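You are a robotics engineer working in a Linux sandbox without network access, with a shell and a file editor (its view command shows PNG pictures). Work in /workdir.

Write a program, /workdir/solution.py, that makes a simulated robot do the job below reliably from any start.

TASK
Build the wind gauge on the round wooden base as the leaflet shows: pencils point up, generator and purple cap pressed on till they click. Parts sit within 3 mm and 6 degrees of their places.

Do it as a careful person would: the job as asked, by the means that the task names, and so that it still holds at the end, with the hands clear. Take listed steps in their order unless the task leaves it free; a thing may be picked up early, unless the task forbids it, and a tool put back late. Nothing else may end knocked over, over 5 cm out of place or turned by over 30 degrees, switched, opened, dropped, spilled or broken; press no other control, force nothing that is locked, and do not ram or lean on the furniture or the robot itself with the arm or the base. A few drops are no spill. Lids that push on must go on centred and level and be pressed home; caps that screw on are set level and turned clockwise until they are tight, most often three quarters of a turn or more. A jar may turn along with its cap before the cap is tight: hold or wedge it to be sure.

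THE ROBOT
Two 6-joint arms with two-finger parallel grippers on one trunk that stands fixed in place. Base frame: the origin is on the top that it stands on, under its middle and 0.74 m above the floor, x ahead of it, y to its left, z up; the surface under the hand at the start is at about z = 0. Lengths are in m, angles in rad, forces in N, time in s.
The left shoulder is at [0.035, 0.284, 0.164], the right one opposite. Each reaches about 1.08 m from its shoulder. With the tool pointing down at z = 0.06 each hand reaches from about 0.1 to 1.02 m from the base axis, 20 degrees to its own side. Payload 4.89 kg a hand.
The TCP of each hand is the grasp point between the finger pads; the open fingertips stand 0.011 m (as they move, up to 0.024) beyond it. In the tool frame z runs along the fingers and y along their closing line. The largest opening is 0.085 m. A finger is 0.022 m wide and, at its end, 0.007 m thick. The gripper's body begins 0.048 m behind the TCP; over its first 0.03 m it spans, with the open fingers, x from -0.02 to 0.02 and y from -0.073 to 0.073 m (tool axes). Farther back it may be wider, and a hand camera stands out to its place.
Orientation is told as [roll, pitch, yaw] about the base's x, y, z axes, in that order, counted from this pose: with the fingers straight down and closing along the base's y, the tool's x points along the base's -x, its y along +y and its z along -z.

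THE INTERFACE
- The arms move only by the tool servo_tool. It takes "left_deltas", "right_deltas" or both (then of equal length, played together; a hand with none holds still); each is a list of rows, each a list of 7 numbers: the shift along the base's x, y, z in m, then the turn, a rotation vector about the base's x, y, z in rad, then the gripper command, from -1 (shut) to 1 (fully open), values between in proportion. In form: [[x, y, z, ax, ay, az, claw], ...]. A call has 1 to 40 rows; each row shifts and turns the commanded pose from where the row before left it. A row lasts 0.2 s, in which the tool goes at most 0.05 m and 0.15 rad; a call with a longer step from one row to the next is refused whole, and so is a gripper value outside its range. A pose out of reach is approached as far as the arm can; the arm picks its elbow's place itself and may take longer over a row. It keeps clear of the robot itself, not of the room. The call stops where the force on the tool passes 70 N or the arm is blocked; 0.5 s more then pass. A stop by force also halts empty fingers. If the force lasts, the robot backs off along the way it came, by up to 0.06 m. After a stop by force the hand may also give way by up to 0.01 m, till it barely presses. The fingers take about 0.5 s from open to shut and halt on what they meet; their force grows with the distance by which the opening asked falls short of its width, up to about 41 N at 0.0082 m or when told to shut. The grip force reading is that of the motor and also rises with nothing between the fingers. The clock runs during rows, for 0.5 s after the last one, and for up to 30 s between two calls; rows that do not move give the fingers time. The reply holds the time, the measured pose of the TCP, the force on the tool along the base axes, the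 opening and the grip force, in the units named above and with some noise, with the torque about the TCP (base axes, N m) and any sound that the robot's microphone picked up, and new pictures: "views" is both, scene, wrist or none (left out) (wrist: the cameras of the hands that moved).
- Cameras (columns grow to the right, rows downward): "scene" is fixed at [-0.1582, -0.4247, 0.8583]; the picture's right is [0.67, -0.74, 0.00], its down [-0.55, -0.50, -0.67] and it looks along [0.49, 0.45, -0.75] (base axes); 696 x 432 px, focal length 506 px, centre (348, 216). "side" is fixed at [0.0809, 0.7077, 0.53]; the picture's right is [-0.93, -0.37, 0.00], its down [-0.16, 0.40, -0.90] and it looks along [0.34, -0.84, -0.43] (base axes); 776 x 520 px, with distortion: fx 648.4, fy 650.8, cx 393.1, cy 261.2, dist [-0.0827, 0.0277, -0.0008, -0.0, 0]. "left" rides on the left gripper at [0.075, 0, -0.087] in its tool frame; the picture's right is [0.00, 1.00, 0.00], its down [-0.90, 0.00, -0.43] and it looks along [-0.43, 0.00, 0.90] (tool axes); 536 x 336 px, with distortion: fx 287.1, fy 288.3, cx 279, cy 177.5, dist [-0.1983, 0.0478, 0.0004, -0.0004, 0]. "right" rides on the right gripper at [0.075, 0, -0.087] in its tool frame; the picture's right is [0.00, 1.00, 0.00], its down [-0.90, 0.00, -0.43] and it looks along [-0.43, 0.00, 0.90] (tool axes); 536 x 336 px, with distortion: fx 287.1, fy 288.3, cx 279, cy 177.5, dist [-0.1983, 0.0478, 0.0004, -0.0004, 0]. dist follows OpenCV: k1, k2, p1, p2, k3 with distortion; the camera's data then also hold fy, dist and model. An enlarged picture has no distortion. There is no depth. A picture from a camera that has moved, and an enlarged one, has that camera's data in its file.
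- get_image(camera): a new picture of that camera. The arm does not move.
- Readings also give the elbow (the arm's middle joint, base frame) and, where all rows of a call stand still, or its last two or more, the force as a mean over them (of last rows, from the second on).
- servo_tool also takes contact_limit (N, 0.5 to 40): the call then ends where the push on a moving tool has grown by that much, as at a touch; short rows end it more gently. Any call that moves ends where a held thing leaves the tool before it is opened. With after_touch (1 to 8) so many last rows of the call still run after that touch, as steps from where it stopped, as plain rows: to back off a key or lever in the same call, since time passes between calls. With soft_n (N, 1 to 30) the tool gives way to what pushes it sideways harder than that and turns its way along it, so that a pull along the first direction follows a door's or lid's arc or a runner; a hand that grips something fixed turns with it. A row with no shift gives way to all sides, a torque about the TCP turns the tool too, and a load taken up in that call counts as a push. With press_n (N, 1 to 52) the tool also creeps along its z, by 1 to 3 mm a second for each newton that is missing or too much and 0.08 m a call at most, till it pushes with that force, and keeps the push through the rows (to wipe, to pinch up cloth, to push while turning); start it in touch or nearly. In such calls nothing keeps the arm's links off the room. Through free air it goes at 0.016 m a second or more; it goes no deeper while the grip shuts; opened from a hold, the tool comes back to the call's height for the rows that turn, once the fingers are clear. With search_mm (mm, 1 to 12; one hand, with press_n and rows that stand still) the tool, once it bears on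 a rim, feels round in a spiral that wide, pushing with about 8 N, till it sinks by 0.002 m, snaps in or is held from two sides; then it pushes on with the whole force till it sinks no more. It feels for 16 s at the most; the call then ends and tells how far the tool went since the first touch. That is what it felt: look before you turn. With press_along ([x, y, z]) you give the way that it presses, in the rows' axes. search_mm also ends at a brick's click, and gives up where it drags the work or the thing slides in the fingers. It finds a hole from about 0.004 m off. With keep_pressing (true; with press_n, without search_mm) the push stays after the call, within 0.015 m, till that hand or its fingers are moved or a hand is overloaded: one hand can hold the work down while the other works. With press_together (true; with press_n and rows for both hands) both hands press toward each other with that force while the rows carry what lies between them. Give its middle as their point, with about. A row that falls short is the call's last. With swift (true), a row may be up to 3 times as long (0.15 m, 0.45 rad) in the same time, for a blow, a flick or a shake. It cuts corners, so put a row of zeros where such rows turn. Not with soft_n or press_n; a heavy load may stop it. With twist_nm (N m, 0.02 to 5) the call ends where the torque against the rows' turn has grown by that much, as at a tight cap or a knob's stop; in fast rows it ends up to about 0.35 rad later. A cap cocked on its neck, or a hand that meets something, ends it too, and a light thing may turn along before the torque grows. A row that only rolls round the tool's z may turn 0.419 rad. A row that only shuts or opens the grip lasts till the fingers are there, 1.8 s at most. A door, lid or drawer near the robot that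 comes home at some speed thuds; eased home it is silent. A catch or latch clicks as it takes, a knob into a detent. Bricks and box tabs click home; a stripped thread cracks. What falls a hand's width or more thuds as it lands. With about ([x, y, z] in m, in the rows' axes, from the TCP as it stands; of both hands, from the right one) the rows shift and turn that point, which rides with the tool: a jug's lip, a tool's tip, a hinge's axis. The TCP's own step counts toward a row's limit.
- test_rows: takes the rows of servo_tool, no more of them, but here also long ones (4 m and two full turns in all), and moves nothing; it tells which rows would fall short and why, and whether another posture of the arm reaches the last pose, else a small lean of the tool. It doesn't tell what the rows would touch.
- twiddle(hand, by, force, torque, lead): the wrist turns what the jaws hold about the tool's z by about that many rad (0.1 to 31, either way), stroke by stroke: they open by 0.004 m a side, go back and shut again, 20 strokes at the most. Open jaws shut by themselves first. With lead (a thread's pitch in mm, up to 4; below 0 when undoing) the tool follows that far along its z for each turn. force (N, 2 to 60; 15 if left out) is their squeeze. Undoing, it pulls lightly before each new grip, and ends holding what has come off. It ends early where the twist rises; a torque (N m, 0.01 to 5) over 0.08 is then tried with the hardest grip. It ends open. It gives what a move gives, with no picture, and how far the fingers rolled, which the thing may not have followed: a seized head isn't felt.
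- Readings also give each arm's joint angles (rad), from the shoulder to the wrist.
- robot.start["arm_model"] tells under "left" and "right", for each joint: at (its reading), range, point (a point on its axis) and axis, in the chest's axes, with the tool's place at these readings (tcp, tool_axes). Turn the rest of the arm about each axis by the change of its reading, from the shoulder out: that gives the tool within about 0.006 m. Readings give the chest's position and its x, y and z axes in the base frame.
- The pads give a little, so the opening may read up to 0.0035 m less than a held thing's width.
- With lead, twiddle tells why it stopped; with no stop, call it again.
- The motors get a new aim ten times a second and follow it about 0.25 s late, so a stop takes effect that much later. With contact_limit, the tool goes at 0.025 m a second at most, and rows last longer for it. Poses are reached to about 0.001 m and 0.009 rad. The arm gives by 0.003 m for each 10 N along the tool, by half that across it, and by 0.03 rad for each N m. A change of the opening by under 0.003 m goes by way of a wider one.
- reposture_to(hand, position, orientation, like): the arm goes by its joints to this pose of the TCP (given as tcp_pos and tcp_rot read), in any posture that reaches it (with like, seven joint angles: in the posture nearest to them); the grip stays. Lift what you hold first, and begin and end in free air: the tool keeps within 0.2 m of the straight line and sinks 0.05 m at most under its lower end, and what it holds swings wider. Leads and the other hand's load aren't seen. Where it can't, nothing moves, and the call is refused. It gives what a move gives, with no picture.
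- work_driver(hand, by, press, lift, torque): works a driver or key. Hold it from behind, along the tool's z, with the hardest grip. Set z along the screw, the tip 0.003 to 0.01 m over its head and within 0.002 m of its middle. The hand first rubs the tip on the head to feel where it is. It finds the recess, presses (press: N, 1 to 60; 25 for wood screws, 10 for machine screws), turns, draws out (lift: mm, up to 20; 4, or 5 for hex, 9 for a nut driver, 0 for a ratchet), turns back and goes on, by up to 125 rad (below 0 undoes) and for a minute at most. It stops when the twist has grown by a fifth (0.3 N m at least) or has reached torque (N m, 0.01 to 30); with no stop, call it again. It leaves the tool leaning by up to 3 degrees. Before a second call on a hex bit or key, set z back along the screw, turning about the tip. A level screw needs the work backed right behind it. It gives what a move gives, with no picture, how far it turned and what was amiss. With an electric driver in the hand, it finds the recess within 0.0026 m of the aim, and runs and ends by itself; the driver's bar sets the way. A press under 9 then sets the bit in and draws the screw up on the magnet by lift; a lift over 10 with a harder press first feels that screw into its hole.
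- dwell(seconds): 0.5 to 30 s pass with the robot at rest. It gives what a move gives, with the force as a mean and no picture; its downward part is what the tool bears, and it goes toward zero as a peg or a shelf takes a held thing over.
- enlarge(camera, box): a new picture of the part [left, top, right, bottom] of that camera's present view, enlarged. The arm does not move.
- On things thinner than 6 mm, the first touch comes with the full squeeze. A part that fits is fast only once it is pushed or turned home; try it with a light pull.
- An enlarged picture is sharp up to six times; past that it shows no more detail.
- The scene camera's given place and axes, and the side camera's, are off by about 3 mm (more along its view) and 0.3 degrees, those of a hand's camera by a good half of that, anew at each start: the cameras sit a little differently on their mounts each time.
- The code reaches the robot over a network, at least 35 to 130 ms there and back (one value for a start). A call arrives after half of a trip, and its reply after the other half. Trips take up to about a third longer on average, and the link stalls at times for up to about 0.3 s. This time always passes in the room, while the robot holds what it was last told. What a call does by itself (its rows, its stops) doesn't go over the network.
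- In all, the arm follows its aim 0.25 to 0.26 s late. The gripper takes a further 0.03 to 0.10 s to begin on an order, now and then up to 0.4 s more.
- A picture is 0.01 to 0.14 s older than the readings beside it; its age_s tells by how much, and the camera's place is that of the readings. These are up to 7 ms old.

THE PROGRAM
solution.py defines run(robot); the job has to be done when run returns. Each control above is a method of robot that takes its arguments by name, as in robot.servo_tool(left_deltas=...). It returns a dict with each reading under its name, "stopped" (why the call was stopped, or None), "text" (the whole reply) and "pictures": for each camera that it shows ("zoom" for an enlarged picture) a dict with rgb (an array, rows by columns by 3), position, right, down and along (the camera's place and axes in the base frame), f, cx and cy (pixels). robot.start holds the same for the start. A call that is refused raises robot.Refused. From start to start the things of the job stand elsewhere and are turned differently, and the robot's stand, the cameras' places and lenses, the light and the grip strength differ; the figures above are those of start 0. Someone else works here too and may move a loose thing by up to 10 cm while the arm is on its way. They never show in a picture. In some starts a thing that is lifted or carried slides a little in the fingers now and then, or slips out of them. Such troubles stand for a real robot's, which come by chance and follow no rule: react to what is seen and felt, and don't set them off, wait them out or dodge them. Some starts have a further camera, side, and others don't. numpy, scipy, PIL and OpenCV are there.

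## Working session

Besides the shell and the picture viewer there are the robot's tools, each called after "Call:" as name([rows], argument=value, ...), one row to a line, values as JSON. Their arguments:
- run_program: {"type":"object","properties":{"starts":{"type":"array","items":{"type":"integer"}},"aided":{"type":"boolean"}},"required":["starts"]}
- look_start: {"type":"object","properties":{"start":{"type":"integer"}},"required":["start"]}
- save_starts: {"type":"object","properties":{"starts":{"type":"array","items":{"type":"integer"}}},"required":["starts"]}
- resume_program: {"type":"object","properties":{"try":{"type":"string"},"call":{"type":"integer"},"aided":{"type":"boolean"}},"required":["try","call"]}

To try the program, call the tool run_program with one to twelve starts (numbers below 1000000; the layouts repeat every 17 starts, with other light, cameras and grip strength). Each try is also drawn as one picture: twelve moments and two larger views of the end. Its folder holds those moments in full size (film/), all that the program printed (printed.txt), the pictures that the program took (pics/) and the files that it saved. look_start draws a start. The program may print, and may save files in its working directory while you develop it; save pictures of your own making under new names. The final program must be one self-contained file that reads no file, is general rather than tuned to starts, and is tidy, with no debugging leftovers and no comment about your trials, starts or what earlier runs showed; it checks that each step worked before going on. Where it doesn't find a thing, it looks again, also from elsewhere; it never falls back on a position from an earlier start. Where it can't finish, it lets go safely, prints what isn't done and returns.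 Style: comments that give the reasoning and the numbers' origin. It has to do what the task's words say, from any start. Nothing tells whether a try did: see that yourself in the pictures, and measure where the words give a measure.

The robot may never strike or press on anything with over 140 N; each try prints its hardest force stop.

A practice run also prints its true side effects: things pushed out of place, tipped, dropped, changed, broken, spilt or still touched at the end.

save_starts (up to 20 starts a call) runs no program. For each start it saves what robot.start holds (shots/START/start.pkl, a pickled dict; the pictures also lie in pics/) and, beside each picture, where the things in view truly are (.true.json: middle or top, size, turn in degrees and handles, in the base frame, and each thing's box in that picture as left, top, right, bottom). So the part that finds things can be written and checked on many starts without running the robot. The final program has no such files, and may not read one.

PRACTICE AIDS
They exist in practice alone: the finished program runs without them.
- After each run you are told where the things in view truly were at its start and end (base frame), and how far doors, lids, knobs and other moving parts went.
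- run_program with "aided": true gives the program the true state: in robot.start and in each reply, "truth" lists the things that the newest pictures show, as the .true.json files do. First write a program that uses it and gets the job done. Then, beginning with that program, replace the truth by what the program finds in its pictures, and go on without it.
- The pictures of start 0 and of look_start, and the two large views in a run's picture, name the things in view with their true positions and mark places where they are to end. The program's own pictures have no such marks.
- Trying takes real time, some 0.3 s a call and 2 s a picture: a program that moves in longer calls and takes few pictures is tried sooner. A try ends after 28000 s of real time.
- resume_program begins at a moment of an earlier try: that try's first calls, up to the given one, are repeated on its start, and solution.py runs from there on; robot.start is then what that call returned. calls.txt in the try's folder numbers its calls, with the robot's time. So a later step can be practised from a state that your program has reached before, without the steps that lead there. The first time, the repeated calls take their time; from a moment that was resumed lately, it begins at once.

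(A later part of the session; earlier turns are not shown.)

```bash
cd /workdir; cat src/55_grips.py
```

```text
# --------------------------------------------------------------------------------------------
# Planning grips

TIP_GAP = 1.2 * MM  # left ahead of the fingertips; the arms stop within half of that
# How wide the fingers open on each side, what they keep from other things sideways, and its cost.
ALLOWANCES = ((4 * MM, 3 * MM, 0.0), (2 * MM, 1.2 * MM, 1.5))
STANDOFFS = np.array([0.04, 0.06, 0.09, 0.13])


@lru_cache(None)
def swept_boxes(shut, open_):
    """The lower and upper corners of boxes that hold the hand at two openings and between."""
    middles, halves = np.moveaxis([gripper_boxes(shut), gripper_boxes(open_)], 1, 0)
    return (middles - halves).min(0), (middles + halves).max(0)


def room_ahead(points, shut, open_, margin):
    """How far along its z a tool can come before it meets one of the points, given in its axes."""
    low, high = swept_boxes(shut, open_)
    x, y = points[:, 0], np.abs(points[:, 1])
    near = (x > low[:, 0].min() - margin) & (x < high[:, 0].max() + margin) & (y < high[:, 1].max() + margin)
    x, y, z = x[near], y[near], points[near, 2]
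    return min(z.min(initial=1.0, where=(x > x0 - margin) & (x < x1 + margin) & (y > y0 - margin) & (y < y1 + margin)) - z1
               for (x0, y0, _), (x1, y1, z1) in zip(low, high)) - TIP_GAP


class Grip:
    """A line along which a hand comes at a pinch. Its depth is the TCP's place on that line."""

    def __init__(self, kind, pinch, axes, offset):
        self.kind, self.pinch, self.width = kind, pinch, pinch.width
        self.axes, self.line = axes, axes @ shift(offset)
        spots = carry(inverse(self.line) @ pinch.pose, pinch.spots)
        self.spots = spots[np.abs(spots[:, 0]) < 10.5 * MM, ::2] - (0, tip_reach(self.width))
        # At least 8 mm of the pad lies on the part, to allow for a slide; over 25 gains nothing.
        first, last = self.spots[:, 1].min(initial=1), self.spots[:, 1].max(initial=-1)
        self.ideal = np.clip(last + 0.5 * MM, first + 8 * MM, first + 25 * MM)
        self.least_cost = self.cost(self.ideal)

    def cost(self, depth):
        """Grows as the pads' hold gets shorter, shallower or less central."""
        held = self.spots[self.spots[:, 1] < depth]
        if len(held) < 2:
            return np.inf
        extent, bite = length(np.ptp(held, axis=0)), depth - held[:, 1].min()
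        if extent < 3 * MM or bite < 1.8 * MM:
            return np.inf
        return (self.pinch.cost + (6 * MM / extent) ** 2 + (2.5 * MM / bite) ** 2
                + (held[:, 0].mean() / (10 * MM)) ** 2)

    @cached_property
    def deepest(self):
        """The best depth that the part itself leaves room for."""
        points = carry(inverse(self.line), self.kind.shape.points)
        return min(self.ideal, room_ahead(points, self.width + 3 * MM, self.width + 8 * MM, 1 * MM))


@lru_cache(None)
def grips_of(kind):
    """The grips on a part, in steps of 15 degrees round each pinch and of 4 mm across it."""
    grips = []
    for pinch, tilt, side in itertools.product(kind.pinches, np.arange(-165, 181, 15) * DEG, (0, np.pi)):
        mirrored = kind.sides % 2 == 0 and abs(pinch.pose[2, 1]) < 0.5 and not pinch.pose[:2, 3].any()
        if tilt >= 0 or not mirrored:  # else half a turn of the part gives the same grip
            axes = pinch.pose @ turn(Y, tilt) @ turn(Z, side)
            grips += [Grip(kind, pinch, axes, offset) for offset in np.arange(-8, 9) * 4 * MM]
    return [grip for grip in grips if grip.least_cost < 6]


@dataclass
class Hold:
    """A hand on a part at a site: the part's pose, turned to suit the grip, and the way in."""
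    hand: str
    grip: Grip
    part: np.ndarray
    depth: float
    gap: float
    standoff: float
    cost: float

    @property
    def in_part(self):
        return self.grip.line @ shift(z=self.depth)

    @property
    def tool(self):
        return self.part @ self.in_part

    @property
    def opening(self):
        return self.grip.width + 2 * self.gap


class Site:
    """A part's pose among its surroundings; tells how a hand can get at it there."""

    def __init__(self, rig, part, pose, lean_cost):
        self.rig, self.lean_cost = rig, lean_cost
        if part.kind.sides == ROUND and abs(pose[2, 2]) < 0.99:  # one pinch of a lying part is level
            pose = pose @ turn(Z, heading(pose[2, :2]))
        self.poses = pose @ part.kind.symmetries
        self.points = rig.world.points_near(carry(pose, part.shape.middle), [part])
        self.obstacles = rig.obstacles([part])
        self.known = {}

    def leans(self, grip):
        """For each of the part's like poses, what the tool's lean from the vertical costs."""
        angles = np.arccos(np.clip(-self.poses[:, 2, :3] @ grip.axes[:3, 2], -1, 1))
        return np.where(angles < 92 * DEG, self.lean_cost * (angles / (45 * DEG)) ** 2, np.inf)

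    def reaches(self, hand, grip):
        """The like poses at which the arm can take the grip, as (cost, pose, standoff), best first."""
        key = hand, id(grip.axes)
            leans = self.leans(grip)
            poses, leans = self.poses[np.isfinite(leans)], leans[np.isfinite(leans)]
            tools = poses @ grip.line @ shift(z=grip.ideal)
            ways = np.array([[tool @ shift(z=-back) for back in (0, *STANDOFFS)] for tool in tools])
            found = zip(leans, poses, *self.rig.standoffs(hand, ways, self.obstacles))
            self.known[key] = sorted(((lean + cost, pose, STANDOFFS[index]) for lean, pose, index, cost in found
                                      if np.isfinite(cost)), key=lambda reach: reach[0])

    def holds(self, hand, grip):
        """The holds with that grip, each as deep as the surroundings allow."""
        key = hand, grip
            self.known[key], best = [], np.inf
            for cost, pose, standoff in self.reaches(hand, grip):
                if cost + grip.cost(grip.deepest) >= best:
                    break
                points = carry(inverse(pose @ grip.line), self.points)
                for gap, margin, extra in ALLOWANCES:
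                    depth = min(grip.deepest, room_ahead(points, grip.width, grip.width + 2 * gap, margin))
                    if cost + extra + grip.cost(depth) < best:
                        best = cost + extra + grip.cost(depth)
                        self.known[key].append(Hold(hand, grip, pose, depth, gap, standoff, cost + extra))


def best_holds(kind, sites, hand, count, limit=np.inf):
    """The cheapest ways for a hand to have a part in one grip at all the sites.

    Each is its cost and a hold for each site.
    """
    found, bounds = [], []
    for grip in grips_of(kind):
        bounds.append((grip.least_cost + sum(site.leans(grip).min() for site in sites), grip))
    for bound, grip in sorted(bounds, key=lambda entry: entry[0]):
        if bound >= (found[count - 1][0] if len(found) >= count else limit):
            break
        if all(site.reaches(hand, grip) for site in sites) and np.isfinite(grip.cost(grip.deepest)):
            choices = []
            for holds in itertools.product(*(site.holds(hand, grip) for site in sites)):
                depth = min(hold.depth for hold in holds)
                choices.append((grip.cost(depth) + sum(hold.cost for hold in holds),
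                                [replace(hold, depth=depth) for hold in holds]))
            found += [choice for choice in sorted(choices, key=lambda choice: choice[0])[:1] if choice[0] < limit]
            found.sort(key=lambda choice: choice[0])
    return found[:count]


def passes(coming, staying):
    """Whether one hand can come to its hold on a part, or leave it, while the other has its own."""
    points = carry(inverse(coming.in_part) @ staying.in_part, gripper_points(staying.grip.width))
    return room_ahead(points, coming.grip.width, coming.opening, 4 * MM) > 3 * MM


def meeting(rig, part, giver, taker):
    """Where in the air two holds can be had at once, as (cost, giver, taker), or None."""
    towards = giver.in_part[:3, 2] + taker.in_part[:3, 2] + 0.01 * Z
    hanging = swing(towards, -Z) @ shift(*-(giver.in_part[:3, 3] + taker.in_part[:3, 3]) / 2)
    poses = np.array([shift(*spot) @ turn(Z, yaw) @ hanging
                      for spot in rig.world.meeting_spots() for yaw in np.arange(18) * 20 * DEG])
    obstacles, costs, reaches = rig.obstacles([part]), np.zeros(len(poses)), []
    for hold in giver, taker:
        ways = poses[:, None] @ hold.in_part @ np.array([shift(z=-back) for back in (0, 0.1)])
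        postures = rig.arms[hold.hand].joints(ways).reshape(len(poses), 2, 6)
        costs += rig.strain(postures[:, 0]) + 0 * postures[:, 1, 0]
        reaches.append(postures)
    for index in np.argsort(costs)[:np.isfinite(costs).sum()][:12]:
        gives, takes = (postures[index] for postures in reaches)
        gaps = [rig.clearance(giver.hand, gives, obstacles, takes[1]),
                rig.clearance(taker.hand, takes[0], obstacles, gives[1])]
        if np.concatenate(gaps).min() > 2 * rig.LEAST:
            return costs[index], *(replace(hold, part=poses[index], standoff=0.1) for hold in (giver, taker))
    return None


def plan_grips(rig, part, seat):
    """The holds that take a part to its seat: two of one hand, or two of each hand in turn."""
    here, there = Site(rig, part, part.pose, 0.5), Site(rig, part, seat, 2.0)
    plans = [plan for hand in HANDS for plan in best_holds(part.kind, [here, there], hand, 1, 12)]
    handover_cost = 4.0
    limit = min([cost for cost, _ in plans], default=np.inf) - handover_cost
    pairs = []
    for hand in HANDS if limit > 0 else ():
        takes = best_holds(part.kind, [there], other(hand), 40, limit)
        gives = best_holds(part.kind, [here], hand, 120, limit) if takes else []
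        pairs += [(first + second, give, take) for first, (give,) in gives for second, (take,) in takes]
    tries = 0
    for cost, give, take in sorted(pairs, key=lambda pair: pair[0]):
        if tries > 60 or cost + handover_cost > min([cost for cost, _ in plans], default=np.inf):
            break
        if passes(take, give) and passes(give, take):
            tries += 1
            found = meeting(rig, part, give, take)
            if found:
                plans.append((cost + handover_cost + found[0], [give, *found[1:], take]))
    return min(plans, key=lambda plan: plan[0], default=(np.inf, None))


def landing(part, held, opening):
    """How a held part is best laid down: a cost, and the tool's pose when it lies at the origin.

    It should come down low and level, so as not to topple, and as upright as may be.
    """
    middle = carry(held, part.shape.middle)
    points = np.r_[part.shape.hull @ held[:3, :3].T + middle, gripper_points(opening)]
    leans = np.arange(-54, 55, 3) * DEG
    tools = np.array([frame(TOOL_DOWN) @ turn(Y, lean) @ shift(*-middle) for lean in leans])
    heights = -np.min(tools[:, 2, :3] @ points.T + tools[:, 2, 3:], 1)
    poses = tools @ held
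    costs = 200 * heights + 8 * np.abs(slant(poses)) + leans ** 2
    if not part.kind.reversible:
        costs += 8 * np.maximum(-poses[:, 2, 2], 0)
    best = np.argmin(costs)
    return costs[best], shift(z=heights[best]) @ tools[best]


def plan_stopover(rig, part):
    """A good hold in which a part can be taken up to be laid down in the open, or None."""
    here = Site(rig, part, part.pose, 0.5)
    holds = [(cost + landing(part, inverse(hold.in_part), hold.grip.width)[0], hold)
             for hand in HANDS for cost, (hold,) in best_holds(part.kind, [here], hand, 200, 5)]
    return min(holds, key=lambda entry: entry[0], default=(0, None))[1]


PUSH = 0.04  # takes a part clear of what it leans on


def plan_push(rig, part):
    """How shut fingers can push a part into the open: the hand, its first pose and its shift; or None."""
    points, obstacles = part.points(), rig.obstacles([part])
    around = rig.world.points_near(part.middle, [part])

    def dislike(way):
        passed = points + np.linspace(0, PUSH, 6)[1:, None, None] * way
        blocked = sum(thing.shape.holds(carry(inverse(thing.pose), passed)).mean()
                      for thing in rig.world.near(part.middle, 0.1, [part]))
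        blocked += np.mean(passed[..., 2] < rig.world.floor(passed) - MM)
        return 30 * blocked - 100 * np.minimum(obstacles.distance(passed[-1]), 0.025).mean()

    options = []
    for way in sorted((slanted(90, bearing) for bearing in range(0, 360, 15)), key=dislike)[:8]:
        along, across = (points - part.middle) @ way, (points - part.middle) @ np.cross(Z, way)
        for aside, roll in itertools.product(np.arange(-4, 5) * 3 * MM, np.arange(4) * 90 * DEG):
            # Shut, the fingers span 22 by 28 mm, and 14 mm at their very tips.
            behind = along[np.abs(across - aside) < 0.017].min() - 0.017
            start = (shift(*part.middle) @ turn(Z, heading(way)) @ shift(behind, aside)
                     @ frame(TOOL_DOWN) @ turn(Z, roll))
            start = start @ shift(z=min(room_ahead(carry(inverse(start), around - gone * way), 0, 0, 2 * MM)
                                        for gone in np.linspace(0, PUSH + 0.01, 4)))
            bite = points[np.abs(across - aside) < 6 * MM, 2].max(initial=0) - start[2, 3] + tip_reach(0)
            for hand in HANDS if bite > 3 * MM else ():
                ways = np.array([[start @ shift(z=-back) for back in (0, *STANDOFFS)]])
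                cost = dislike(way) + 4 * MM / bite + abs(aside) / 0.01 + rig.standoffs(hand, ways, obstacles)[1][0]
                options += [(cost, hand, start, (PUSH + 0.01) * way)] if np.isfinite(cost) else []
    return min(options, key=lambda option: option[0])[1:] if options else None
```

```bash
cd /workdir; cat src/60_eyes.py
```

```text
# --------------------------------------------------------------------------------------------
# Looking

def ways_at(*tilts):
    return [slanted(tilt, bearing) for tilt in tilts for bearing in range(0, 360 if tilt else 1, 30)]


class Eyes:
    """Takes the hand cameras to where they see best, and measures things in their pictures."""

    def __init__(self, rig):
        self.rig, self.world = rig, rig.world
        self.recent = []  # the wide pictures of the present search
        self.blanks = []  # spots that caught the eye, but where no part was found

    def face(self, spot, ways, distances, dislike, hands=HANDS, busy=None):
        """Bring a camera to see a spot from one of the ways, and return its hand.

        dislike(way, camera pose) is a cost. If the other arm is busy, it stays where it is, and
        room is left for the postures that it is to take.
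        """
        rig, options = self.rig, []
        choices = list(itertools.product(ways, distances, np.arange(8) * 45 * DEG))
        obstacles = rig.obstacles()
        for hand in hands:
            tools = np.array([rig.aim(hand, spot, *choice) for choice in choices])
            postures = rig.arms[hand].joints(tools)
            gaps = rig.clearance(hand, postures, obstacles, busy)
            for index in np.flatnonzero(gaps > rig.MARGIN):
                posture, camera = postures[index], tools[index] @ rig.mounts[hand]
                effort = length((posture - rig.posture(hand)) * (1, 1, 1, 0.5, 0.5, 0.25))
                options.append((0.5 * effort + rig.strain(posture) + dislike(choices[index][0], camera),
                                hand, posture, [(camera[:3, 3], spot)]))
        for _, hand, posture, sights in sorted(options, key=lambda option: option[0])[:30]:
            blocked = rig.sight_gap(hand, [posture], sights, Arm.INNER)[0] < 0
            still = None if busy is None else other(hand)
            aside = rig.posture(still) if still else rig.aside(other(hand), [posture], sights)
            with suppress(Setback):
                if aside is not None and not blocked and rig.travel({other(hand): aside, hand: posture}, still):
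                    rig.rest()
                    return hand
        raise Setback("no camera can get a view of that spot")

    def close_up(self, things, seen_from, margin, zone=None, hands=HANDS, busy=None):
        """A picture of things (or of what of them is in a zone), from another way than the given views'."""
        points = np.concatenate([thing.points() for thing in things])
        normals = np.concatenate([thing.normals() for thing in things])
        if zone is not None:
            inside = length(points - zone[0]) < zone[1]
            points, normals = points[inside], normals[inside]
        spot, radius = (points.min(0) + points.max(0)) / 2, length(np.ptp(points, axis=0)) / 2
        some = slice(None, None, len(points) // 120 + 1)
        blockers = self.world.near(spot, 0.1)
        fixed = [self.rig.outline(hand) for hand in HANDS if hand not in hands]

        @lru_cache(None)
        def dislike_way(*way):
            shown = in_sight((points + 0.5 * MM * normals)[some], spot + 0.2 * np.array(way), fixed, blockers)
            area = np.mean(shown * np.maximum(normals[some] @ way, 0))
            # Most edges stand upright, and those tell nothing new from the opposite side.
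            alike = [4 * (sight @ way) ** 2 + 3 * (unit(np.cross(Z, sight)) @ unit(np.cross(Z, way))) ** 2
                     for sight in (unit(view.eye - spot) for view in seen_from)]
            return -3 * np.log(area + 0.01) + max(alike, default=0)

        def dislike(way, camera):
            return dislike_way(*way) + 6 * length(camera[:3, 3] - spot)

        hand = self.face(spot, ways_at(0, 30, 50, 68), (0.17, 0.22, 0.3), dislike, hands, busy)
        return self.rig.snap(hand, points_round(spot, 0.8 * radius + margin))

    def refit(self, thing, views, reach, firmness):
        """Correct a thing's pose by the views. Returns how well each of them bears it out."""
        blockers = self.world.near(thing.middle, 0.12, [thing])
        pose = fit(thing.shape, thing.pose, views, reach, firmness, blockers)
        thing.pose = thing.kind.aligned(pose, thing.pose)
        return [each.mean() if len(each) > 10 else np.nan for each in support(thing.shape, pose, views, blockers)]

    # The base

    def start_pictures(self):
        """The start's pictures; and then, if more are wanted, those of the hands as they turn."""
        yield self.rig.robot.start["pictures"].values()
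        for angle, hand in itertools.product((50, -100, 50), HANDS):
            self.rig.glide(hand, self.rig.pose(hand) @ turn(Z, angle * DEG), 0.025)
            yield self.rig.robot.get_image(camera=hand)["pictures"].values()

    def find_base(self):
        """Find the tower's base, and with it the room."""
        for pictures in self.start_pictures():
            for spot in base_sightings(pictures)[:3]:
                self.world.foot = spot
                with suppress(Setback):
                    view = self.rig.snap(self.face(spot, ways_at(0, 15), (0.38,), lambda *_: 0), points_round(spot, 0.09))
                    base = recognise(BASE, "wood", [view], spot, self.world)
                    # The leaflet shows the base with one socket ahead; only then do the stops fit it.
                    pose = BASE.aligned(base.pose, turn(Z, -90 * DEG))
                    base = Thing(BASE, shift(*pose[:2, 3], MAT_TOP) @ turn(Z, heading(pose[:3, 0])))
                    if likeness(base, view, ()) > 0.25 and self.calibrate(base) > 0.55:
                        self.world.furnish(base)
                        return base
        raise Setback("the wooden base is nowhere to be seen")

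    def calibrate(self, base):
        """Measure the base together with the errors of both cameras' mounts. Tells how well all agree."""
        spot, views = carry(base.pose, (0, 0, 0.025)), []
        self.world.foot = spot * (1, 1, 0)

        def alike(_, camera):
            return 3 * max([(np.trace(camera[:3, :3].T @ view.camera[:3, :3]) + 1) / 4
                            for view in views if view.hand == hand], default=0)

        # Near and far views part a camera's shift from its tilt; slanted ones tell its depth.
        for hand in HANDS:
            for tilts, distances in ((0, 15), (0.38,)), ((45,), (0.25, 0.29)), ((0, 15), (0.2, 0.23)), ((45,), (0.25, 0.29)):
                self.face(spot, ways_at(*tilts), distances, alike, [hand])
                views.append(self.rig.snap(hand, points_round(spot, 0.055)))
        base.pose, self.rig.mount_errors = calibrate(base.shape, base.pose, views)
        return min(each.mean() for each in support(base.shape, base.pose, views))

    # The loose parts

    def update(self, part, views, likely):
        """Recognise a known part anew. Tells whether the views show it."""
        others = copy(self.world)
        others.things = [thing for thing in self.world.things if thing is not part]
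        found = recognise(part.kind, part.colour, views, part.middle, others, [part.pose, *likely])
        part.pose, part.evidence = found.pose, found.evidence
        return not mean_of_known([likeness(part, view, others.near(part.middle, 0.1)) for view in views]) < 0.5

    def inspect(self, part):
        """Measure a loose part in two close-ups, which are returned, and make sure of what lies round it."""
        self.recent, views, earlier = [], [], part.pose
        for margin in 0.02, 0.01:
            views.insert(0, self.close_up([part], views, margin))
            if not self.update(part, views, [earlier] * (len(views) - 1)):
                self.world.forget(part)
                raise Setback(f"the {part.kind.name} is not where it was seen")
            self.review(views[0].hand, part.middle, part)
        return views

    def identify(self, hand, spot, colours, likely=()):
        """Enlarge a spot, and enter the part of one of the colours that shows there. Returns it, or None."""
        world, radius = self.world, max(length(KIT[colour][0].shape.half) for colour in colours)
        zoom = self.rig.snap(hand, points_round(spot, 1.2 * radius + 0.015))
        others = [view for view in self.recent if view.shows(points_round(spot, 0.02)).all()
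                  and angle_between(view.eye - spot, zoom.eye - spot) > 12 * DEG]
        views = [zoom, *sorted(others, key=lambda view: length(view.eye - spot))[:2]]
        if colours == ("yellow",):
            likely = [*likely, *(thing.pose for thing in world.near(spot, 0.06) if thing.kind is HOLDER)]
        found = [recognise(KIT[colour][0], colour, views, spot, world, likely) for colour in colours]
        for part in sorted(found, key=lambda part: -part.evidence):
            twins = [twin for twin in world.loose(part.colour)
                     if length(twin.middle - part.middle) < 1.8 * part.shape.half.min()]
            if twins:  # it was known already, but its pose left some of it unexplained
                self.update(twins[0], views, [part.pose])
                return twins[0]
            # The mat's lines and rim can pass for a grey part, with evidence of up to about 70.
            needed = 0 if part.colour not in GREYS else 40 if world.shortage(part.colour) > 0 else 75
            if part.evidence > needed and likeness(part, zoom, world.near(spot, 0.1)) > 0.55:
                weakest = min(world.loose(part.colour), key=lambda each: each.evidence, default=part)
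                if world.shortage(part.colour) <= 0 and weakest.evidence < needed:
                    world.things.remove(weakest)
                world.things.append(part)
                return part
        return None

    def review(self, hand, around=None, spare=None):
        """Bring what is known of the loose parts up to date with a wide picture, which is returned.

        This may be limited to the surroundings of a spot, and may spare a part.
        """
        world, view, tried = self.world, self.rig.snap(hand), []
        self.recent.append(view)

        def matters(spot):
            return in_field(view.camera, spot[None])[0] and (around is None or length(spot - around) < 0.13)

        def is_new(spot, colours):
            spots = tried + ([] if any(world.shortage(colour) > 0 for colour in colours) else self.blanks)
            return all(length(spot - each) > 0.012 for each in spots)

        for part in world.loose():
            if part is not spare and matters(part.middle):
                if likeness(part, view, world.near(part.middle, 0.1, [part])) < 0.4:
                    world.forget(part)
                    self.identify(hand, part.middle, (part.colour,), [part.pose])
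        while news := [stray for stray in strays(view, world) if matters(stray[0]) and is_new(*stray)]:
            tried.append(news[0][0])
            if not self.identify(hand, *news[0]):
                self.blanks.append(tried[-1])
        return view

    def scan(self, spots, until=lambda: False):
        """Review the bench from above, place by place, until all the spots have shown or all is well."""
        self.recent = []
        while len(spots) and not until():
            crowd = length(spots[:, None] - spots) < 0.11
            aimed = crowd[np.argmax(crowd.sum(1) + 30 * length(spots - spots.mean(0)))]
            middle = spots[aimed].mean(0)

            def uncovered(_, camera):  # by chance, a second scan looks from elsewhere
                return self.rig.random.random() / 2 - in_field(camera, spots).sum() / 30

            with suppress(Setback):
                view = self.review(self.face(middle, ways_at(0, 25), (0.34,), uncovered))
                spots = spots[~(view.shows(spots) & in_field(view.camera, spots))]
            away = length(spots - middle)
            spots = spots[away > max(0.04, away.min(initial=1))]

    def search(self):
        """Look for the missing parts: round where they were seen last, then all over, twice."""
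        world, spots = self.world, self.world.work_area()
        for colour, around in list(world.last_seen.items()):
            self.scan(spots[length((spots - around)[:, :2]) < 0.14], lambda: world.shortage(colour) <= 0)
        world.last_seen = {}
        for _ in range(2):
            self.scan(spots, lambda: max(map(world.shortage, KIT)) <= 0)


def mean_of_known(scores):
    return np.nan if np.isnan(scores).all() else np.nanmean(scores)


def in_field(camera, spots):
    """Which spots a hand camera sees well: clear of the picture's rim and fingers, and not too flatly."""
    local = carry(inverse(camera), spots)
    x, y = local[:, :2].T / np.maximum(local[:, 2], 0.01)
    return (np.abs(x) < 0.8) & (y > -0.48) & (y < 0.12) & (unit(camera[:3, 3] - spots)[:, 2] > 0.7)


def points_round(spot, radius):
    return spot + radius * np.r_[np.eye(3), -np.eye(3)]
```

```bash
cd /workdir; cat src/70_work.py src/80_run.py
```

```text
# --------------------------------------------------------------------------------------------
# The work

HOVER = 0.014  # how far over the mouth of its seat a part is held while the hand takes aim


@dataclass(eq=False)
class Step:
    """One part's place, given in the frame of the part that carries it."""
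    title: str
    colour: str
    carrier: "Step"
    place: np.ndarray
    travel: float  # from where the part begins to go in, down to its seat
    clicks: bool = False
    part: Thing = None  # once it is in place

    @property
    def kind(self):
        return KIT[self.colour][0]

    @property
    def seat(self):
        return self.carrier.part.pose @ self.place

    def miss(self, part):
        """How far a part is off its seat: sideways, in height and in angle."""
        off = inverse(self.seat) @ self.kind.aligned(part.pose, self.seat)
        return length(off[:2, 3]), off[2, 3], length(difference(np.eye(4), off)[3:])

    def is_met_by(self, part):
        """Whether a part sits in the seat, as far as its play lets it: a scoop sags by 4 degrees."""
        aside, height, angle = self.miss(part)
        return aside < 2.5 * MM and abs(height) < 1.8 * MM and angle < 7 * DEG


def leaflet_steps(base):
    """The leaflet's steps in their order. The heights follow from the parts' sizes."""
    foot = Step("base", "wood", None, np.eye(4), 0, part=base)
    pencils = [Step(f"pencil {i + 1}", "yellow", foot, shift(*post * MM, 12 * MM), 20 * MM)
               for i, post in enumerate(POSTS)]
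    sleeves = [Step(f"sleeve {i + 1}", "green", pencil, shift(z=20 * MM), 68 * MM)
               for i, pencil in enumerate(pencils)]
    deck = Step("deck", "blue", foot, shift(z=72 * MM), 28 * MM)
    generator = Step("generator", "metal", deck, shift(z=8 * MM), 12 * MM, clicks=True)
    hub = Step("hub", "orange", generator, shift(z=27.5 * MM), 35 * MM)
    scoops = [Step(f"scoop {i + 1}", "white" if i else "red", hub,
                   turn(Z, i * 90 * DEG) @ shift(8.3 * MM, 0, 10 * MM), 14 * MM) for i in range(4)]
    disc = Step("disc", "black", generator, shift(z=44.5 * MM), 18 * MM)
    cap = Step("cap", "purple", generator, shift(z=52.5 * MM), 10 * MM, clicks=True)
    return [*pencils, *sleeves, deck, generator, hub, *scoops, disc, cap]


class Builder:
    ATTEMPTS = 10  # at one piece of work

    def __init__(self, robot):
        self.world = World()
        self.rig = Rig(robot, self.world)
        self.eyes = Eyes(self.rig)
        self.steps = []
        # A picture that shows nothing of what is sought can make the arithmetic fail.
        self.setbacks = Setback, robot.Refused, ValueError, cv2.error

    # Picking up

    def choose(self, step):
        """A loose part for the step, its close-ups, and the holds that take it to its seat.

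        There are no holds if the part is in its seat already.
        """
        self.eyes.search()
        parts = sorted(self.world.loose(step.colour), key=lambda part: length(part.middle - step.seat[:3, 3]))
        for part in parts:
            views = self.eyes.inspect(part)
            if step.is_met_by(part):
                return part, views, []
            if holds := plan_grips(self.rig, part, step.seat)[1]:
                return part, views, holds
        if not parts:
            raise Setback(f"there is no {step.kind.name} to be seen")
        self.loosen(parts[-1], views)
        raise Setback(f"the {step.kind.name} had to be moved to get a grip on it")

    def loosen(self, part, views):
        """Make a part easier to get at: lay it down anew in the open, or push it out of its corner."""
        rig = self.rig
        if hold := plan_stopover(rig, part):
            self.pick(part, hold, views)
            self.put_down(hold.hand)
        elif push := plan_push(rig, part):
            hand, start, way = push
            rig.order_fingers(hand, 0)
            rig.go(hand, shift(z=0.08) @ start, [start, moved(start, way)])
            if rig.feel_to(hand, start) and rig.feel_to(hand, moved(start, way), 0.002):
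                part.pose = moved(part.pose, PUSH * unit(way))
            rig.glide(hand, moved(rig.pose(hand), -3 * MM * unit(way)))
            self.let_go(hand, 0)

    def close_on(self, part, hold):
        """Bring the open fingers round a part and shut them."""
        rig, hand = self.rig, hold.hand
        tool = part.kind.aligned(part.pose, hold.part) @ hold.in_part
        rig.order_fingers(hand, hold.opening)
        if rig.glide(hand, tool @ shift(z=-0.03), wait=2, contact_limit=5) or not rig.feel_to(hand, tool):
            rig.withdraw(hand, -tool[:3, 2])
            raise Setback(f"the fingers met something on the way to the {part.kind.name}")
        rig.trim(hand, tool, -tool[:3, 2], tool[:3, 3], 0.7 * MM)
        rig.set_fingers(hand, 0)
        if not max(hold.grip.width - 4 * MM, 2 * MM) < rig.opening(hand) < hold.grip.width + 2 * MM:
            self.let_go(hand, hold.opening)
            raise Setback(f"the fingers did not close on the {part.kind.name} as planned")
        # The pads centre what they grip.
        held = inverse(rig.pose(hand)) @ part.kind.aligned(part.pose, hold.part)
        rig.loads[hand] = part, shift(y=-(held @ hold.grip.pinch.pose)[1, 3]) @ held

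    def pick(self, part, hold, views):
        rig, hand = self.rig, hold.hand
        rig.go(hand, hold.tool @ shift(z=-hold.standoff), [hold.tool])
        rig.rest()
        last_look = rig.snap(hand, part.corners(0.006))
        if self.eyes.refit(part, [last_look, *views], 3 * MM, stiffness(2 * MM, 3 * DEG))[0] < 0.4:
            raise Setback(f"the {part.kind.name} has been moved")
        self.close_on(part, hold)
        rig.withdraw(hand, Z, 0.03)

    def let_go(self, hand, opening):
        self.rig.loads[hand] = None
        self.rig.set_fingers(hand, opening)
        self.rig.withdraw(hand, -self.rig.pose(hand)[:3, 2], 0.03)
        self.rig.order_fingers(hand, self.rig.IDLE_OPENING)

    def measure_held(self, hand, views):
        """Find how the part sits in the fingers now. Tells whether it shows there."""
        self.rig.rest()  # the fingers take a moment to shut after a slip
        self.rig.check_load(hand)
        part, tool = self.rig.loads[hand][0], self.rig.pose(hand)
        # It can slide and turn between the pads, but hardly against them.
        firmness = stiffness((6 * MM, 0.5 * MM, 6 * MM), (DEG, 8 * DEG, DEG), tool[:3, :3])
        shows = mean_of_known(self.eyes.refit(part, views, 18 * MM, firmness)) > 0.55
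        if shows:
            self.rig.loads[hand] = part, inverse(tool) @ part.pose
        part.pose = tool @ self.rig.loads[hand][1]
        return shows

    def both_views(self, part, margin):
        self.rig.rest()
        return [self.rig.snap(hand, part.corners(margin)) for hand in HANDS]

    def hand_over(self, part, give, take):
        rig = self.rig
        postures = {give.hand: rig.arms[give.hand].joints(give.part @ inverse(rig.loads[give.hand][1]))[0],
                    take.hand: rig.arms[take.hand].joints(take.tool @ shift(z=-take.standoff))[0]}
        if np.isnan(list(postures.values())).any() or not rig.travel(postures):
            raise Setback("the hands cannot meet")
        if not self.measure_held(give.hand, self.both_views(part, 0.012)):
            raise Setback(f"the {part.kind.name} does not show in the fingers")
        self.close_on(part, take)
        self.let_go(give.hand, give.opening)

    def put_down(self, hand):
        """Lay what a hand holds on a free spot of the mat."""
        rig, (part, held) = self.rig, self.rig.loads[hand]
        points = np.r_[carry(held, part.shape.points), gripper_points(rig.opening(hand) + 0.012)][::10]
        tool = landing(part, held, rig.opening(hand))[1]
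        tools = np.array([shift(*spot) @ turn(Z, yaw * DEG) @ tool
                          for spot in self.world.free_spots() for yaw in range(0, 360, 30)])
        postures, obstacles = rig.arms[hand].joints(tools), rig.obstacles()
        room = np.minimum(rig.clearance(hand, postures, obstacles, at_work=True), [
            obstacles.distance(carry(each, points)).min() for each in tools])
        for tool in tools[np.argsort(0.02 * rig.strain(postures) - np.minimum(room, 0.03))[:20]]:
            if rig.try_to_go(hand, shift(z=0.05 + part.radius) @ tool, [tool]):
                rig.feel_to(hand, shift(z=0.008) @ tool)
                rig.press(hand, -Z, 2, 0.03)
                self.let_go(hand, rig.opening(hand) + 0.012)
                return
        raise Setback(f"there is no place to lay the {part.kind.name} down")

    def free_hands(self):
        """Leave both hands empty and in the clear."""
        rig = self.rig
        for hand in HANDS:
            if rig.clearance(hand, rig.posture(hand), rig.obstacles())[0] < rig.LEAST / 2:
                rig.withdraw(hand, Z)
        for hand in HANDS:
            if rig.loads[hand]:
                self.put_down(hand)
            rig.order_fingers(hand, rig.IDLE_OPENING)

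    # Putting in place

    def over_seat(self, step, hand, like, height):
        """The tool's pose with its part at a height over the seat."""
        return moved(step.kind.aligned(step.seat, like), height * step.seat[:3, 2]) @ inverse(self.rig.loads[hand][1])

    def way_in_and_out(self, step, hand):
        """Tool poses on the way down to the seat, and on the way back from it."""
        poses = [self.over_seat(step, hand, self.rig.loads[hand][0].pose, height)
                 for height in np.linspace(step.travel + HOVER, 0, 3)]
        return poses + [poses[-1] @ shift(z=-0.06)]

    def bring(self, step, hold):
        """Carry the part to just over where it begins to go in."""
        rig, hand = self.rig, hold.hand
        poses = [self.over_seat(step, hand, hold.part, step.travel + more) for more in np.arange(1, 8) * HOVER]
        gaps = rig.clearance(hand, rig.arms[hand].joints(poses), rig.obstacles())
        rig.go(hand, poses[np.argmax(np.minimum(gaps, 3 * rig.LEAST))], [poses[0]])
        if not rig.feel_to(hand, poses[0], 0.005):
            raise Setback(f"the {step.kind.name} met something over its place")

    def remeasure(self, step, views):
        """Measure a part of the tower anew; what it carries goes along with it."""
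        before = step.part.pose
        turns = (0.5 * DEG, 0.5 * DEG, 5 * DEG if step.part.kind is HUB else 0.5 * DEG)  # the hub can spin
        self.eyes.refit(step.part, views, 2 * MM, stiffness((0.5 * MM, 0.5 * MM, 0.1 * MM), turns))
        for each in self.steps:
            if each.carrier is step and each.part:
                each.part.pose = step.part.pose @ inverse(before) @ each.part.pose

    def take_aim(self, step, hand):
        """Measure the held part and what carries it, both in the same pictures. Tells whether the part shows."""
        rig, (part, _) = self.rig, self.rig.loads[hand]
        carrier, mouth = step.carrier.part, carry(step.seat, (0, 0, step.travel))
        zone = (mouth + part.middle) / 2, length(mouth - part.middle) / 2 + max(part.radius, 0.02)
        rig.rest()
        views = [rig.snap(hand, np.r_[part.corners(0.008), points_round(mouth, 0.015)])]
        busy = rig.arms[hand].joints([rig.pose(hand), *self.way_in_and_out(step, hand)])
        views.append(self.eyes.close_up([part, carrier], views, 0.008, zone, [other(hand)], busy[~np.isnan(busy[:, 0])]))
        if not self.measure_held(hand, views):
            return False
        self.remeasure(step.carrier, views)
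        return True

    def insert(self, step, hand):
        """Lower the part into its seat, or else take it up again. Tells whether it is seated."""
        rig, (part, _) = self.rig, self.rig.loads[hand]
        down, clicks = -step.seat[:3, 2], rig.clicks

        def over(height):
            return self.over_seat(step, hand, part.pose, height)

        rig.make_room(hand, self.way_in_and_out(step, hand))
        rig.feel_to(hand, over(step.travel + 4 * MM))
        rig.trim(hand, over(0), down, carry(step.seat, (0, 0, step.travel)), 0.25 * MM)
        if step.travel > 0.025:
            rig.feel_to(hand, over(3 * MM), 0.003)
        # The force rises by steps, each only after a look has shown that the part is in line.
        for force in (4, 10, 18, 28, 40) if step.clicks else (4, 8, 14):
            rig.press(hand, down, force, step.miss(part)[1] + 3 * MM)
            if rig.clicks == clicks or not step.clicks:
                self.measure_held(hand, self.both_views(part, 0.01))
            if rig.clicks > clicks and step.clicks:
                rig.press(hand, down, max(force, 15), 2 * MM)  # right home
                return True
            aside, height, angle = step.miss(part)
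            if aside > 2 * MM or angle > 7 * DEG or not -2.5 * MM < height < step.travel * (1.2 if force < 14 else 0.5):
                break
            if not step.clicks and (step.is_met_by(part) or force == 14):
                return True
        rig.glide(hand, moved(rig.pose(hand), down * (height - step.travel - 1.5 * HOVER)), 0.004)
        return False

    def check(self, step, part):
        """Measure a part that the hand has left in its seat."""
        views = self.both_views(part, 0.012)
        self.remeasure(step.carrier, views)
        shows = mean_of_known(self.eyes.refit(part, views, 5 * MM, stiffness(3 * MM, 3 * DEG))) > 0.55
        if step.clicks and not (shows and step.is_met_by(part)):
            part.pose = step.seat  # it was heard to click, and a pull would take the tower apart
        elif not (shows and step.is_met_by(part)):
            raise Setback(f"the {part.kind.name} does not show in its place")

    def attempt(self, step):
        self.free_hands()
        part, views, holds = self.choose(step)
        if holds:
            self.pick(part, holds[0], views)
            if len(holds) > 2:
                self.hand_over(part, *holds[1:3])
            hand = holds[-1].hand
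            self.bring(step, holds[-1])
            if not any(self.take_aim(step, hand) and self.insert(step, hand) for _ in range(3)):
                raise Setback(f"the {part.kind.name} does not go in")
            self.let_go(hand, holds[-1].opening)
            self.check(step, part)
        part.pose, part.loose, step.part = part.kind.aligned(part.pose, step.seat), False, part

    # The whole job

    def survey(self):
        self.steps = leaflet_steps(self.eyes.find_base())
        self.eyes.scan(self.world.work_area())
        self.eyes.search()
        self.world.unseen = []

    def persist(self, title, work, *arguments):
        """Try a piece of work until it is done. Tells whether it is."""
        for _ in range(self.ATTEMPTS):
            try:
                work(*arguments)
                return True
            except self.setbacks as setback:
                print(f"{title}: {setback}")
        return False

    def stand_back(self):
        """Leave the hands empty and well above the bench."""
        rig = self.rig
        self.free_hands()
        for hand in HANDS:
            if not any(rig.travel({hand: posture, other(hand): rig.posture(other(hand))})
                       for posture in rig.retreats(hand)[:5]):
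                rig.withdraw(hand, Z)


def run(robot):
    builder = Builder(robot)
    if not builder.persist("survey", builder.survey):
        print("Nothing is done: the wooden base was not found.")
        return
    for step in builder.steps:
        if not builder.persist(step.title, builder.attempt, step):
            break
    builder.persist("standing back", builder.stand_back)
    left = [step.title for step in builder.steps if not step.part]
    print(f"Not done: {', '.join(left)}." if left else "The wind gauge is built.")
```

```bash
cd /workdir; cat dev/harness.py dev/t_full.py dev/lg; for f in runs/023_*/log.txt; do echo $f $(grep -c "leant" $f) $(grep -c "blocked" $f); done
```

```text
import pickle,time,sys,io,traceback,os
LOG=open('log.txt','w',buffering=1)
def log(*a): print(*a,file=LOG)
np.set_printoptions(precision=2,suppress=True,linewidth=200)
KINDS={k.name:k for k in [BASE,SOCKETS,HOLDER,PEG,STAND,STOPS,*[v[0] for v in KIT.values()]]}
class Proxy:
    def __init__(s,robot,n0=0): s._r=robot; s.start=robot.start; s.Refused=robot.Refused; s.n=n0; s.pics=0; s.t=0; s.truth={}; s.seen={}
    def __getattr__(s,name):
        f=getattr(s._r,name)
        def call(**kw):
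            t=time.time(); r=f(**kw); s.t+=time.time()-t
            s.n+=1
            if name=='enlarge': s.pics+=1; s.truth=r.get('truth'); s.seen.update({(t['name'],tuple(t['centre'])):t for t in s.truth or [] if 'centre' in t})
            elif name=='servo_tool':
                h='left' if 'left_deltas' in kw else 'right'; rows=np.array(kw[h+'_deltas'])
                o={k:v for k,v in kw.items() if 'deltas' not in k and k!='press_along'}
                log(f"   #{s.n} t{r['time']} {h[0]} {len(rows)}r d{rows[:,:3].sum(0)*1000} c{rows[-1,6]:.2f} {o} -> {np.array(r[h+'_tcp_pos'])*1000} F{r.get(h+'_mean force',r[h+'_ft_force'])} op{r[h+'_opening']*1000:.1f}",r['stopped'] or '')
            if 'text' in r and name!='enlarge':
                extra=[l for l in r['text'].split('\n') if not l.startswith(('time','left_','right_','chest','left joints','right joints','truth'))]
                if extra: log('      TEXT',extra,[k for k in r if not k.startswith(('left','right','chest')) and k not in('time','text','pictures','stopped','truth')])
            return r
        return call
class Pk(pickle.Pickler):
    def persistent_id(s,o):
        if isinstance(o,Kind): return ('k',o.name)
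        if isinstance(o,Shape): return ('s',[k.name for k in KINDS.values() if k.shape is o][0])
        if isinstance(o,Proxy): return ('r',0)
        if isinstance(o,type) and o.__name__ in globals() and globals()[o.__name__] is o and o.__module__==Kind.__module__: return ('c',o.__name__)
def save(obj,path):
    with open(path,'wb') as f: Pk(f).dump(obj)
def load(path,robot=None):
    class U(pickle.Unpickler):
        def persistent_load(s,p): return {'k':lambda:KINDS[p[1]],'s':lambda:KINDS[p[1]].shape,'r':lambda:robot,'c':lambda:globals()[p[1]]}[p[0]]()
    return U(open(path,'rb')).load()
View.__getstate__=lambda s:{k:(np.uint8(v) if k=='rgb' else v) for k,v in s.__dict__.items() if k in('rgb','hand','arms','told','camera','focal','centre')}
View.__setstate__=lambda s,d:s.__dict__.update({**d,'rgb':np.float32(d['rgb'])})
def d6(a,b): d=difference(a,b); return np.r_[d[:3]/MM,d[3:]/DEG]
def overlay(view,shape,pose,blockers):
    pts,tg=view.edges_of(shape,pose,blockers); img=cv2.resize(np.uint8(view.rgb),None,fx=2,fy=2,interpolation=cv2.INTER_CUBIC)
    if len(pts):
        for p,q in zip(view.project(carry(pose,pts))[0],support(shape,pose,[view],blockers)[0]):
            cv2.circle(img,tuple(np.int32(((p+0.5)*2-0.5)*16)),14,(255,0,255) if q<0.4 else (0,255,0),-1,cv2.LINE_AA,4)
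    return img
CUR={}
def wrap(cls,name,after=None,before=None):
    f=getattr(cls,name)
    def g(s,*a,**k):
        if before: before(s,*a,**k)
        else: log(' >',name)
        r=f(s,*a,**k)
        if after: after(r,s,*a,**k)
        return r
    setattr(cls,name,g)
def _refit(r,s,thing,views,*a,**k):
    n=CUR['robot'].n; CUR['k']=CUR.get('k',0)+1; tag=f"fit{n:03d}_{CUR['k']}_{thing.kind.name}"
    log(f"   {tag} moved{d6(CUR['p'],thing.pose)} at{thing.pose[:3,3]*1000} tilt{np.degrees(angle_between(thing.pose[:3,2],Z)):.1f} sc{np.array(r)}")
    bl=s.world.near(thing.middle,0.12,[thing])
    cv2.imwrite(tag+'.jpg',np.hstack([cv2.resize(overlay(v,thing.shape,thing.pose,bl),(804,498),interpolation=cv2.INTER_AREA) for v in views])[...,::-1])
    save((thing.kind,CUR['p'],thing.pose,views,a,k,bl),tag+'.pkl')
wrap(Eyes,'refit',_refit,lambda s,t,*a,**k:CUR.update(p=t.pose))
for _n in ('pick','close_on','let_go','hand_over','bring','take_aim','insert','put_down','loosen'): wrap(Builder,_n)
for _n in ('inspect','scan'): wrap(Eyes,_n)
wrap(Builder,'check',lambda r,s,step,part:log('  CHECK',step.title,d6(step.seat,step.kind.aligned(part.pose,step.seat))))
def _init(s,*a): log('  SETBACK',*a); Exception.__init__(s,*a)
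Setback.__init__=_init
def desc(h):
    T=h.tool; return f"{h.hand} w{h.grip.width/MM:.0f} lean{np.degrees(angle_between(T[:3,2],-Z)):.0f} az{np.degrees(heading(T[:3,0])):.0f} tip{carry(h.in_part,[0,0,tip_reach(h.grip.width)])/MM} gap{h.gap/MM:.0f} so{h.standoff} c{h.cost:.1f}+{h.grip.cost(h.depth):.1f}"
_plan=plan_grips
def plan_grips(*a,**k):
    t=time.time(); c,holds=_plan(*a,**k); log(f' plan {c:.1f} {time.time()-t:.1f}s')
    for h in holds or []: log('    ',desc(h))
    return c,holds

TK={'half pencil':PENCIL,'spacer sleeve':SLEEVE,'tower deck':DECK,'rotor hub':HUB,'wind scoop':SCOOP,'locking disc':DISC,'small generator':GENERATOR,'spindle cap':CAP}
def terr(th,truth):
    c=[np.array(t['centre']) for t in truth if TK.get(t['name']) is th.kind]
    return min([length(carry(p,th.shape.middle)-x) for p in th.pose@th.kind.symmetries for x in c],default=1)*1000
_rec=recognise
def recognise(kind,colour,views,spot,world,likely=()):
    t=time.time(); th=_rec(kind,colour,views,spot,world,likely); ev=th.evidence; bl=world.near(spot,0.1)
    CUR['k']=CUR.get('k',0)+1; tag=f"rec{CUR['robot'].n:03d}_{CUR['k']}_{colour}"
    log(f"   {tag} at{th.middle*1000} tilt{np.degrees(angle_between(th.pose[:3,2],Z)):.0f} ev{ev:.0f} like{np.array([likeness(th,v,bl) for v in views])} err{terr(th,CUR['robot'].seen.values()):.1f} t{time.time()-t:.1f}")
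    cv2.imwrite(tag+'.jpg',np.hstack([cv2.resize(overlay(v,th.shape,th.pose,bl),(536,332),interpolation=cv2.INTER_AREA) for v in views])[...,::-1])
    save((kind,colour,views,spot,world,likely),tag+'.pkl')
    return th

RESUME=''
STOP=15
def ck(b,p):
    s=b.setbacks; b.setbacks=None; b.eyes.recent=[]; save((b,p.start),f'ck_{p.n}.pkl'); b.setbacks=s
def guarded(f,*a):
    try: f(*a)
    except Setback: raise
    except Exception: traceback.print_exc(file=LOG); raise
_print=print
def print(*a,**k):
    if not k: a=[str(a[0])[:60].replace('the ',''),*a[1:]] if ': ' in str(a[0])[:16] else a
    _print(*a,**k)
def run(robot):
    t0=time.time()
    if RESUME:
        p=Proxy(robot,int(RESUME.split('_')[-1][:-4])); b,p.start=load(RESUME,p); b.rig.reading={**b.rig.reading,**robot.start}; b.rig.clicks=0; b.setbacks=Setback,robot.Refused,ValueError,cv2.error; CUR['robot']=p
    else:
        p=Proxy(robot); CUR['robot']=p; b=Builder(p)
    w=b.world
    try:
        if not RESUME:
            b.persist('survey',b.survey); log('survey short',{c:w.shortage(c) for c in KIT if w.shortage(c)},[(t.colour,round(terr(t,p.seen.values()))) for t in w.loose() if terr(t,p.seen.values())>3])
        for step in b.steps[:STOP]:
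            if step.part: continue
            ck(b,p); log('=====',step.title,'call',p.n,'pics',p.pics,'real',round(time.time()-t0),'in calls',round(p.t))
            if not b.persist(step.title,guarded,b.attempt,step): break
        ck(b,p)
        b.persist('back',guarded,b.stand_back)
    except Exception: print(traceback.format_exc()[-300:]); traceback.print_exc(file=LOG)
    log('end call',p.n,'pics',p.pics,'real',round(time.time()-t0),'in calls',round(p.t))
    print('done',sum(bool(s.part) for s in b.steps))
#!/bin/bash
# usage: lg RUN_START 'from' 'to' [all]
f=/workdir/runs/${1/_/_start}/log.txt
if [ -n "$4" ]; then sed -n "/$2/,/$3/p" $f | cut -c1-200; else sed -n "/$2/,/$3/p" $f | grep -E "rec|fit|SETB|====|CHECK|TEXT|plan|lean" | grep -v "^   #" | cut -c1-170; fi
runs/023_start18/log.txt 0 0
runs/023_start19/log.txt 0 0
runs/023_start21/log.txt 0 0
runs/023_start22/log.txt 0 0
runs/023_start23/log.txt 0 0
runs/023_start25/log.txt 3 5
runs/023_start27/log.txt 0 0
runs/023_start28/log.txt 0 0
runs/023_start29/log.txt 1 2
runs/023_start30/log.txt 0 0
runs/023_start32/log.txt 14 0
runs/023_start33/log.txt 0 0
```

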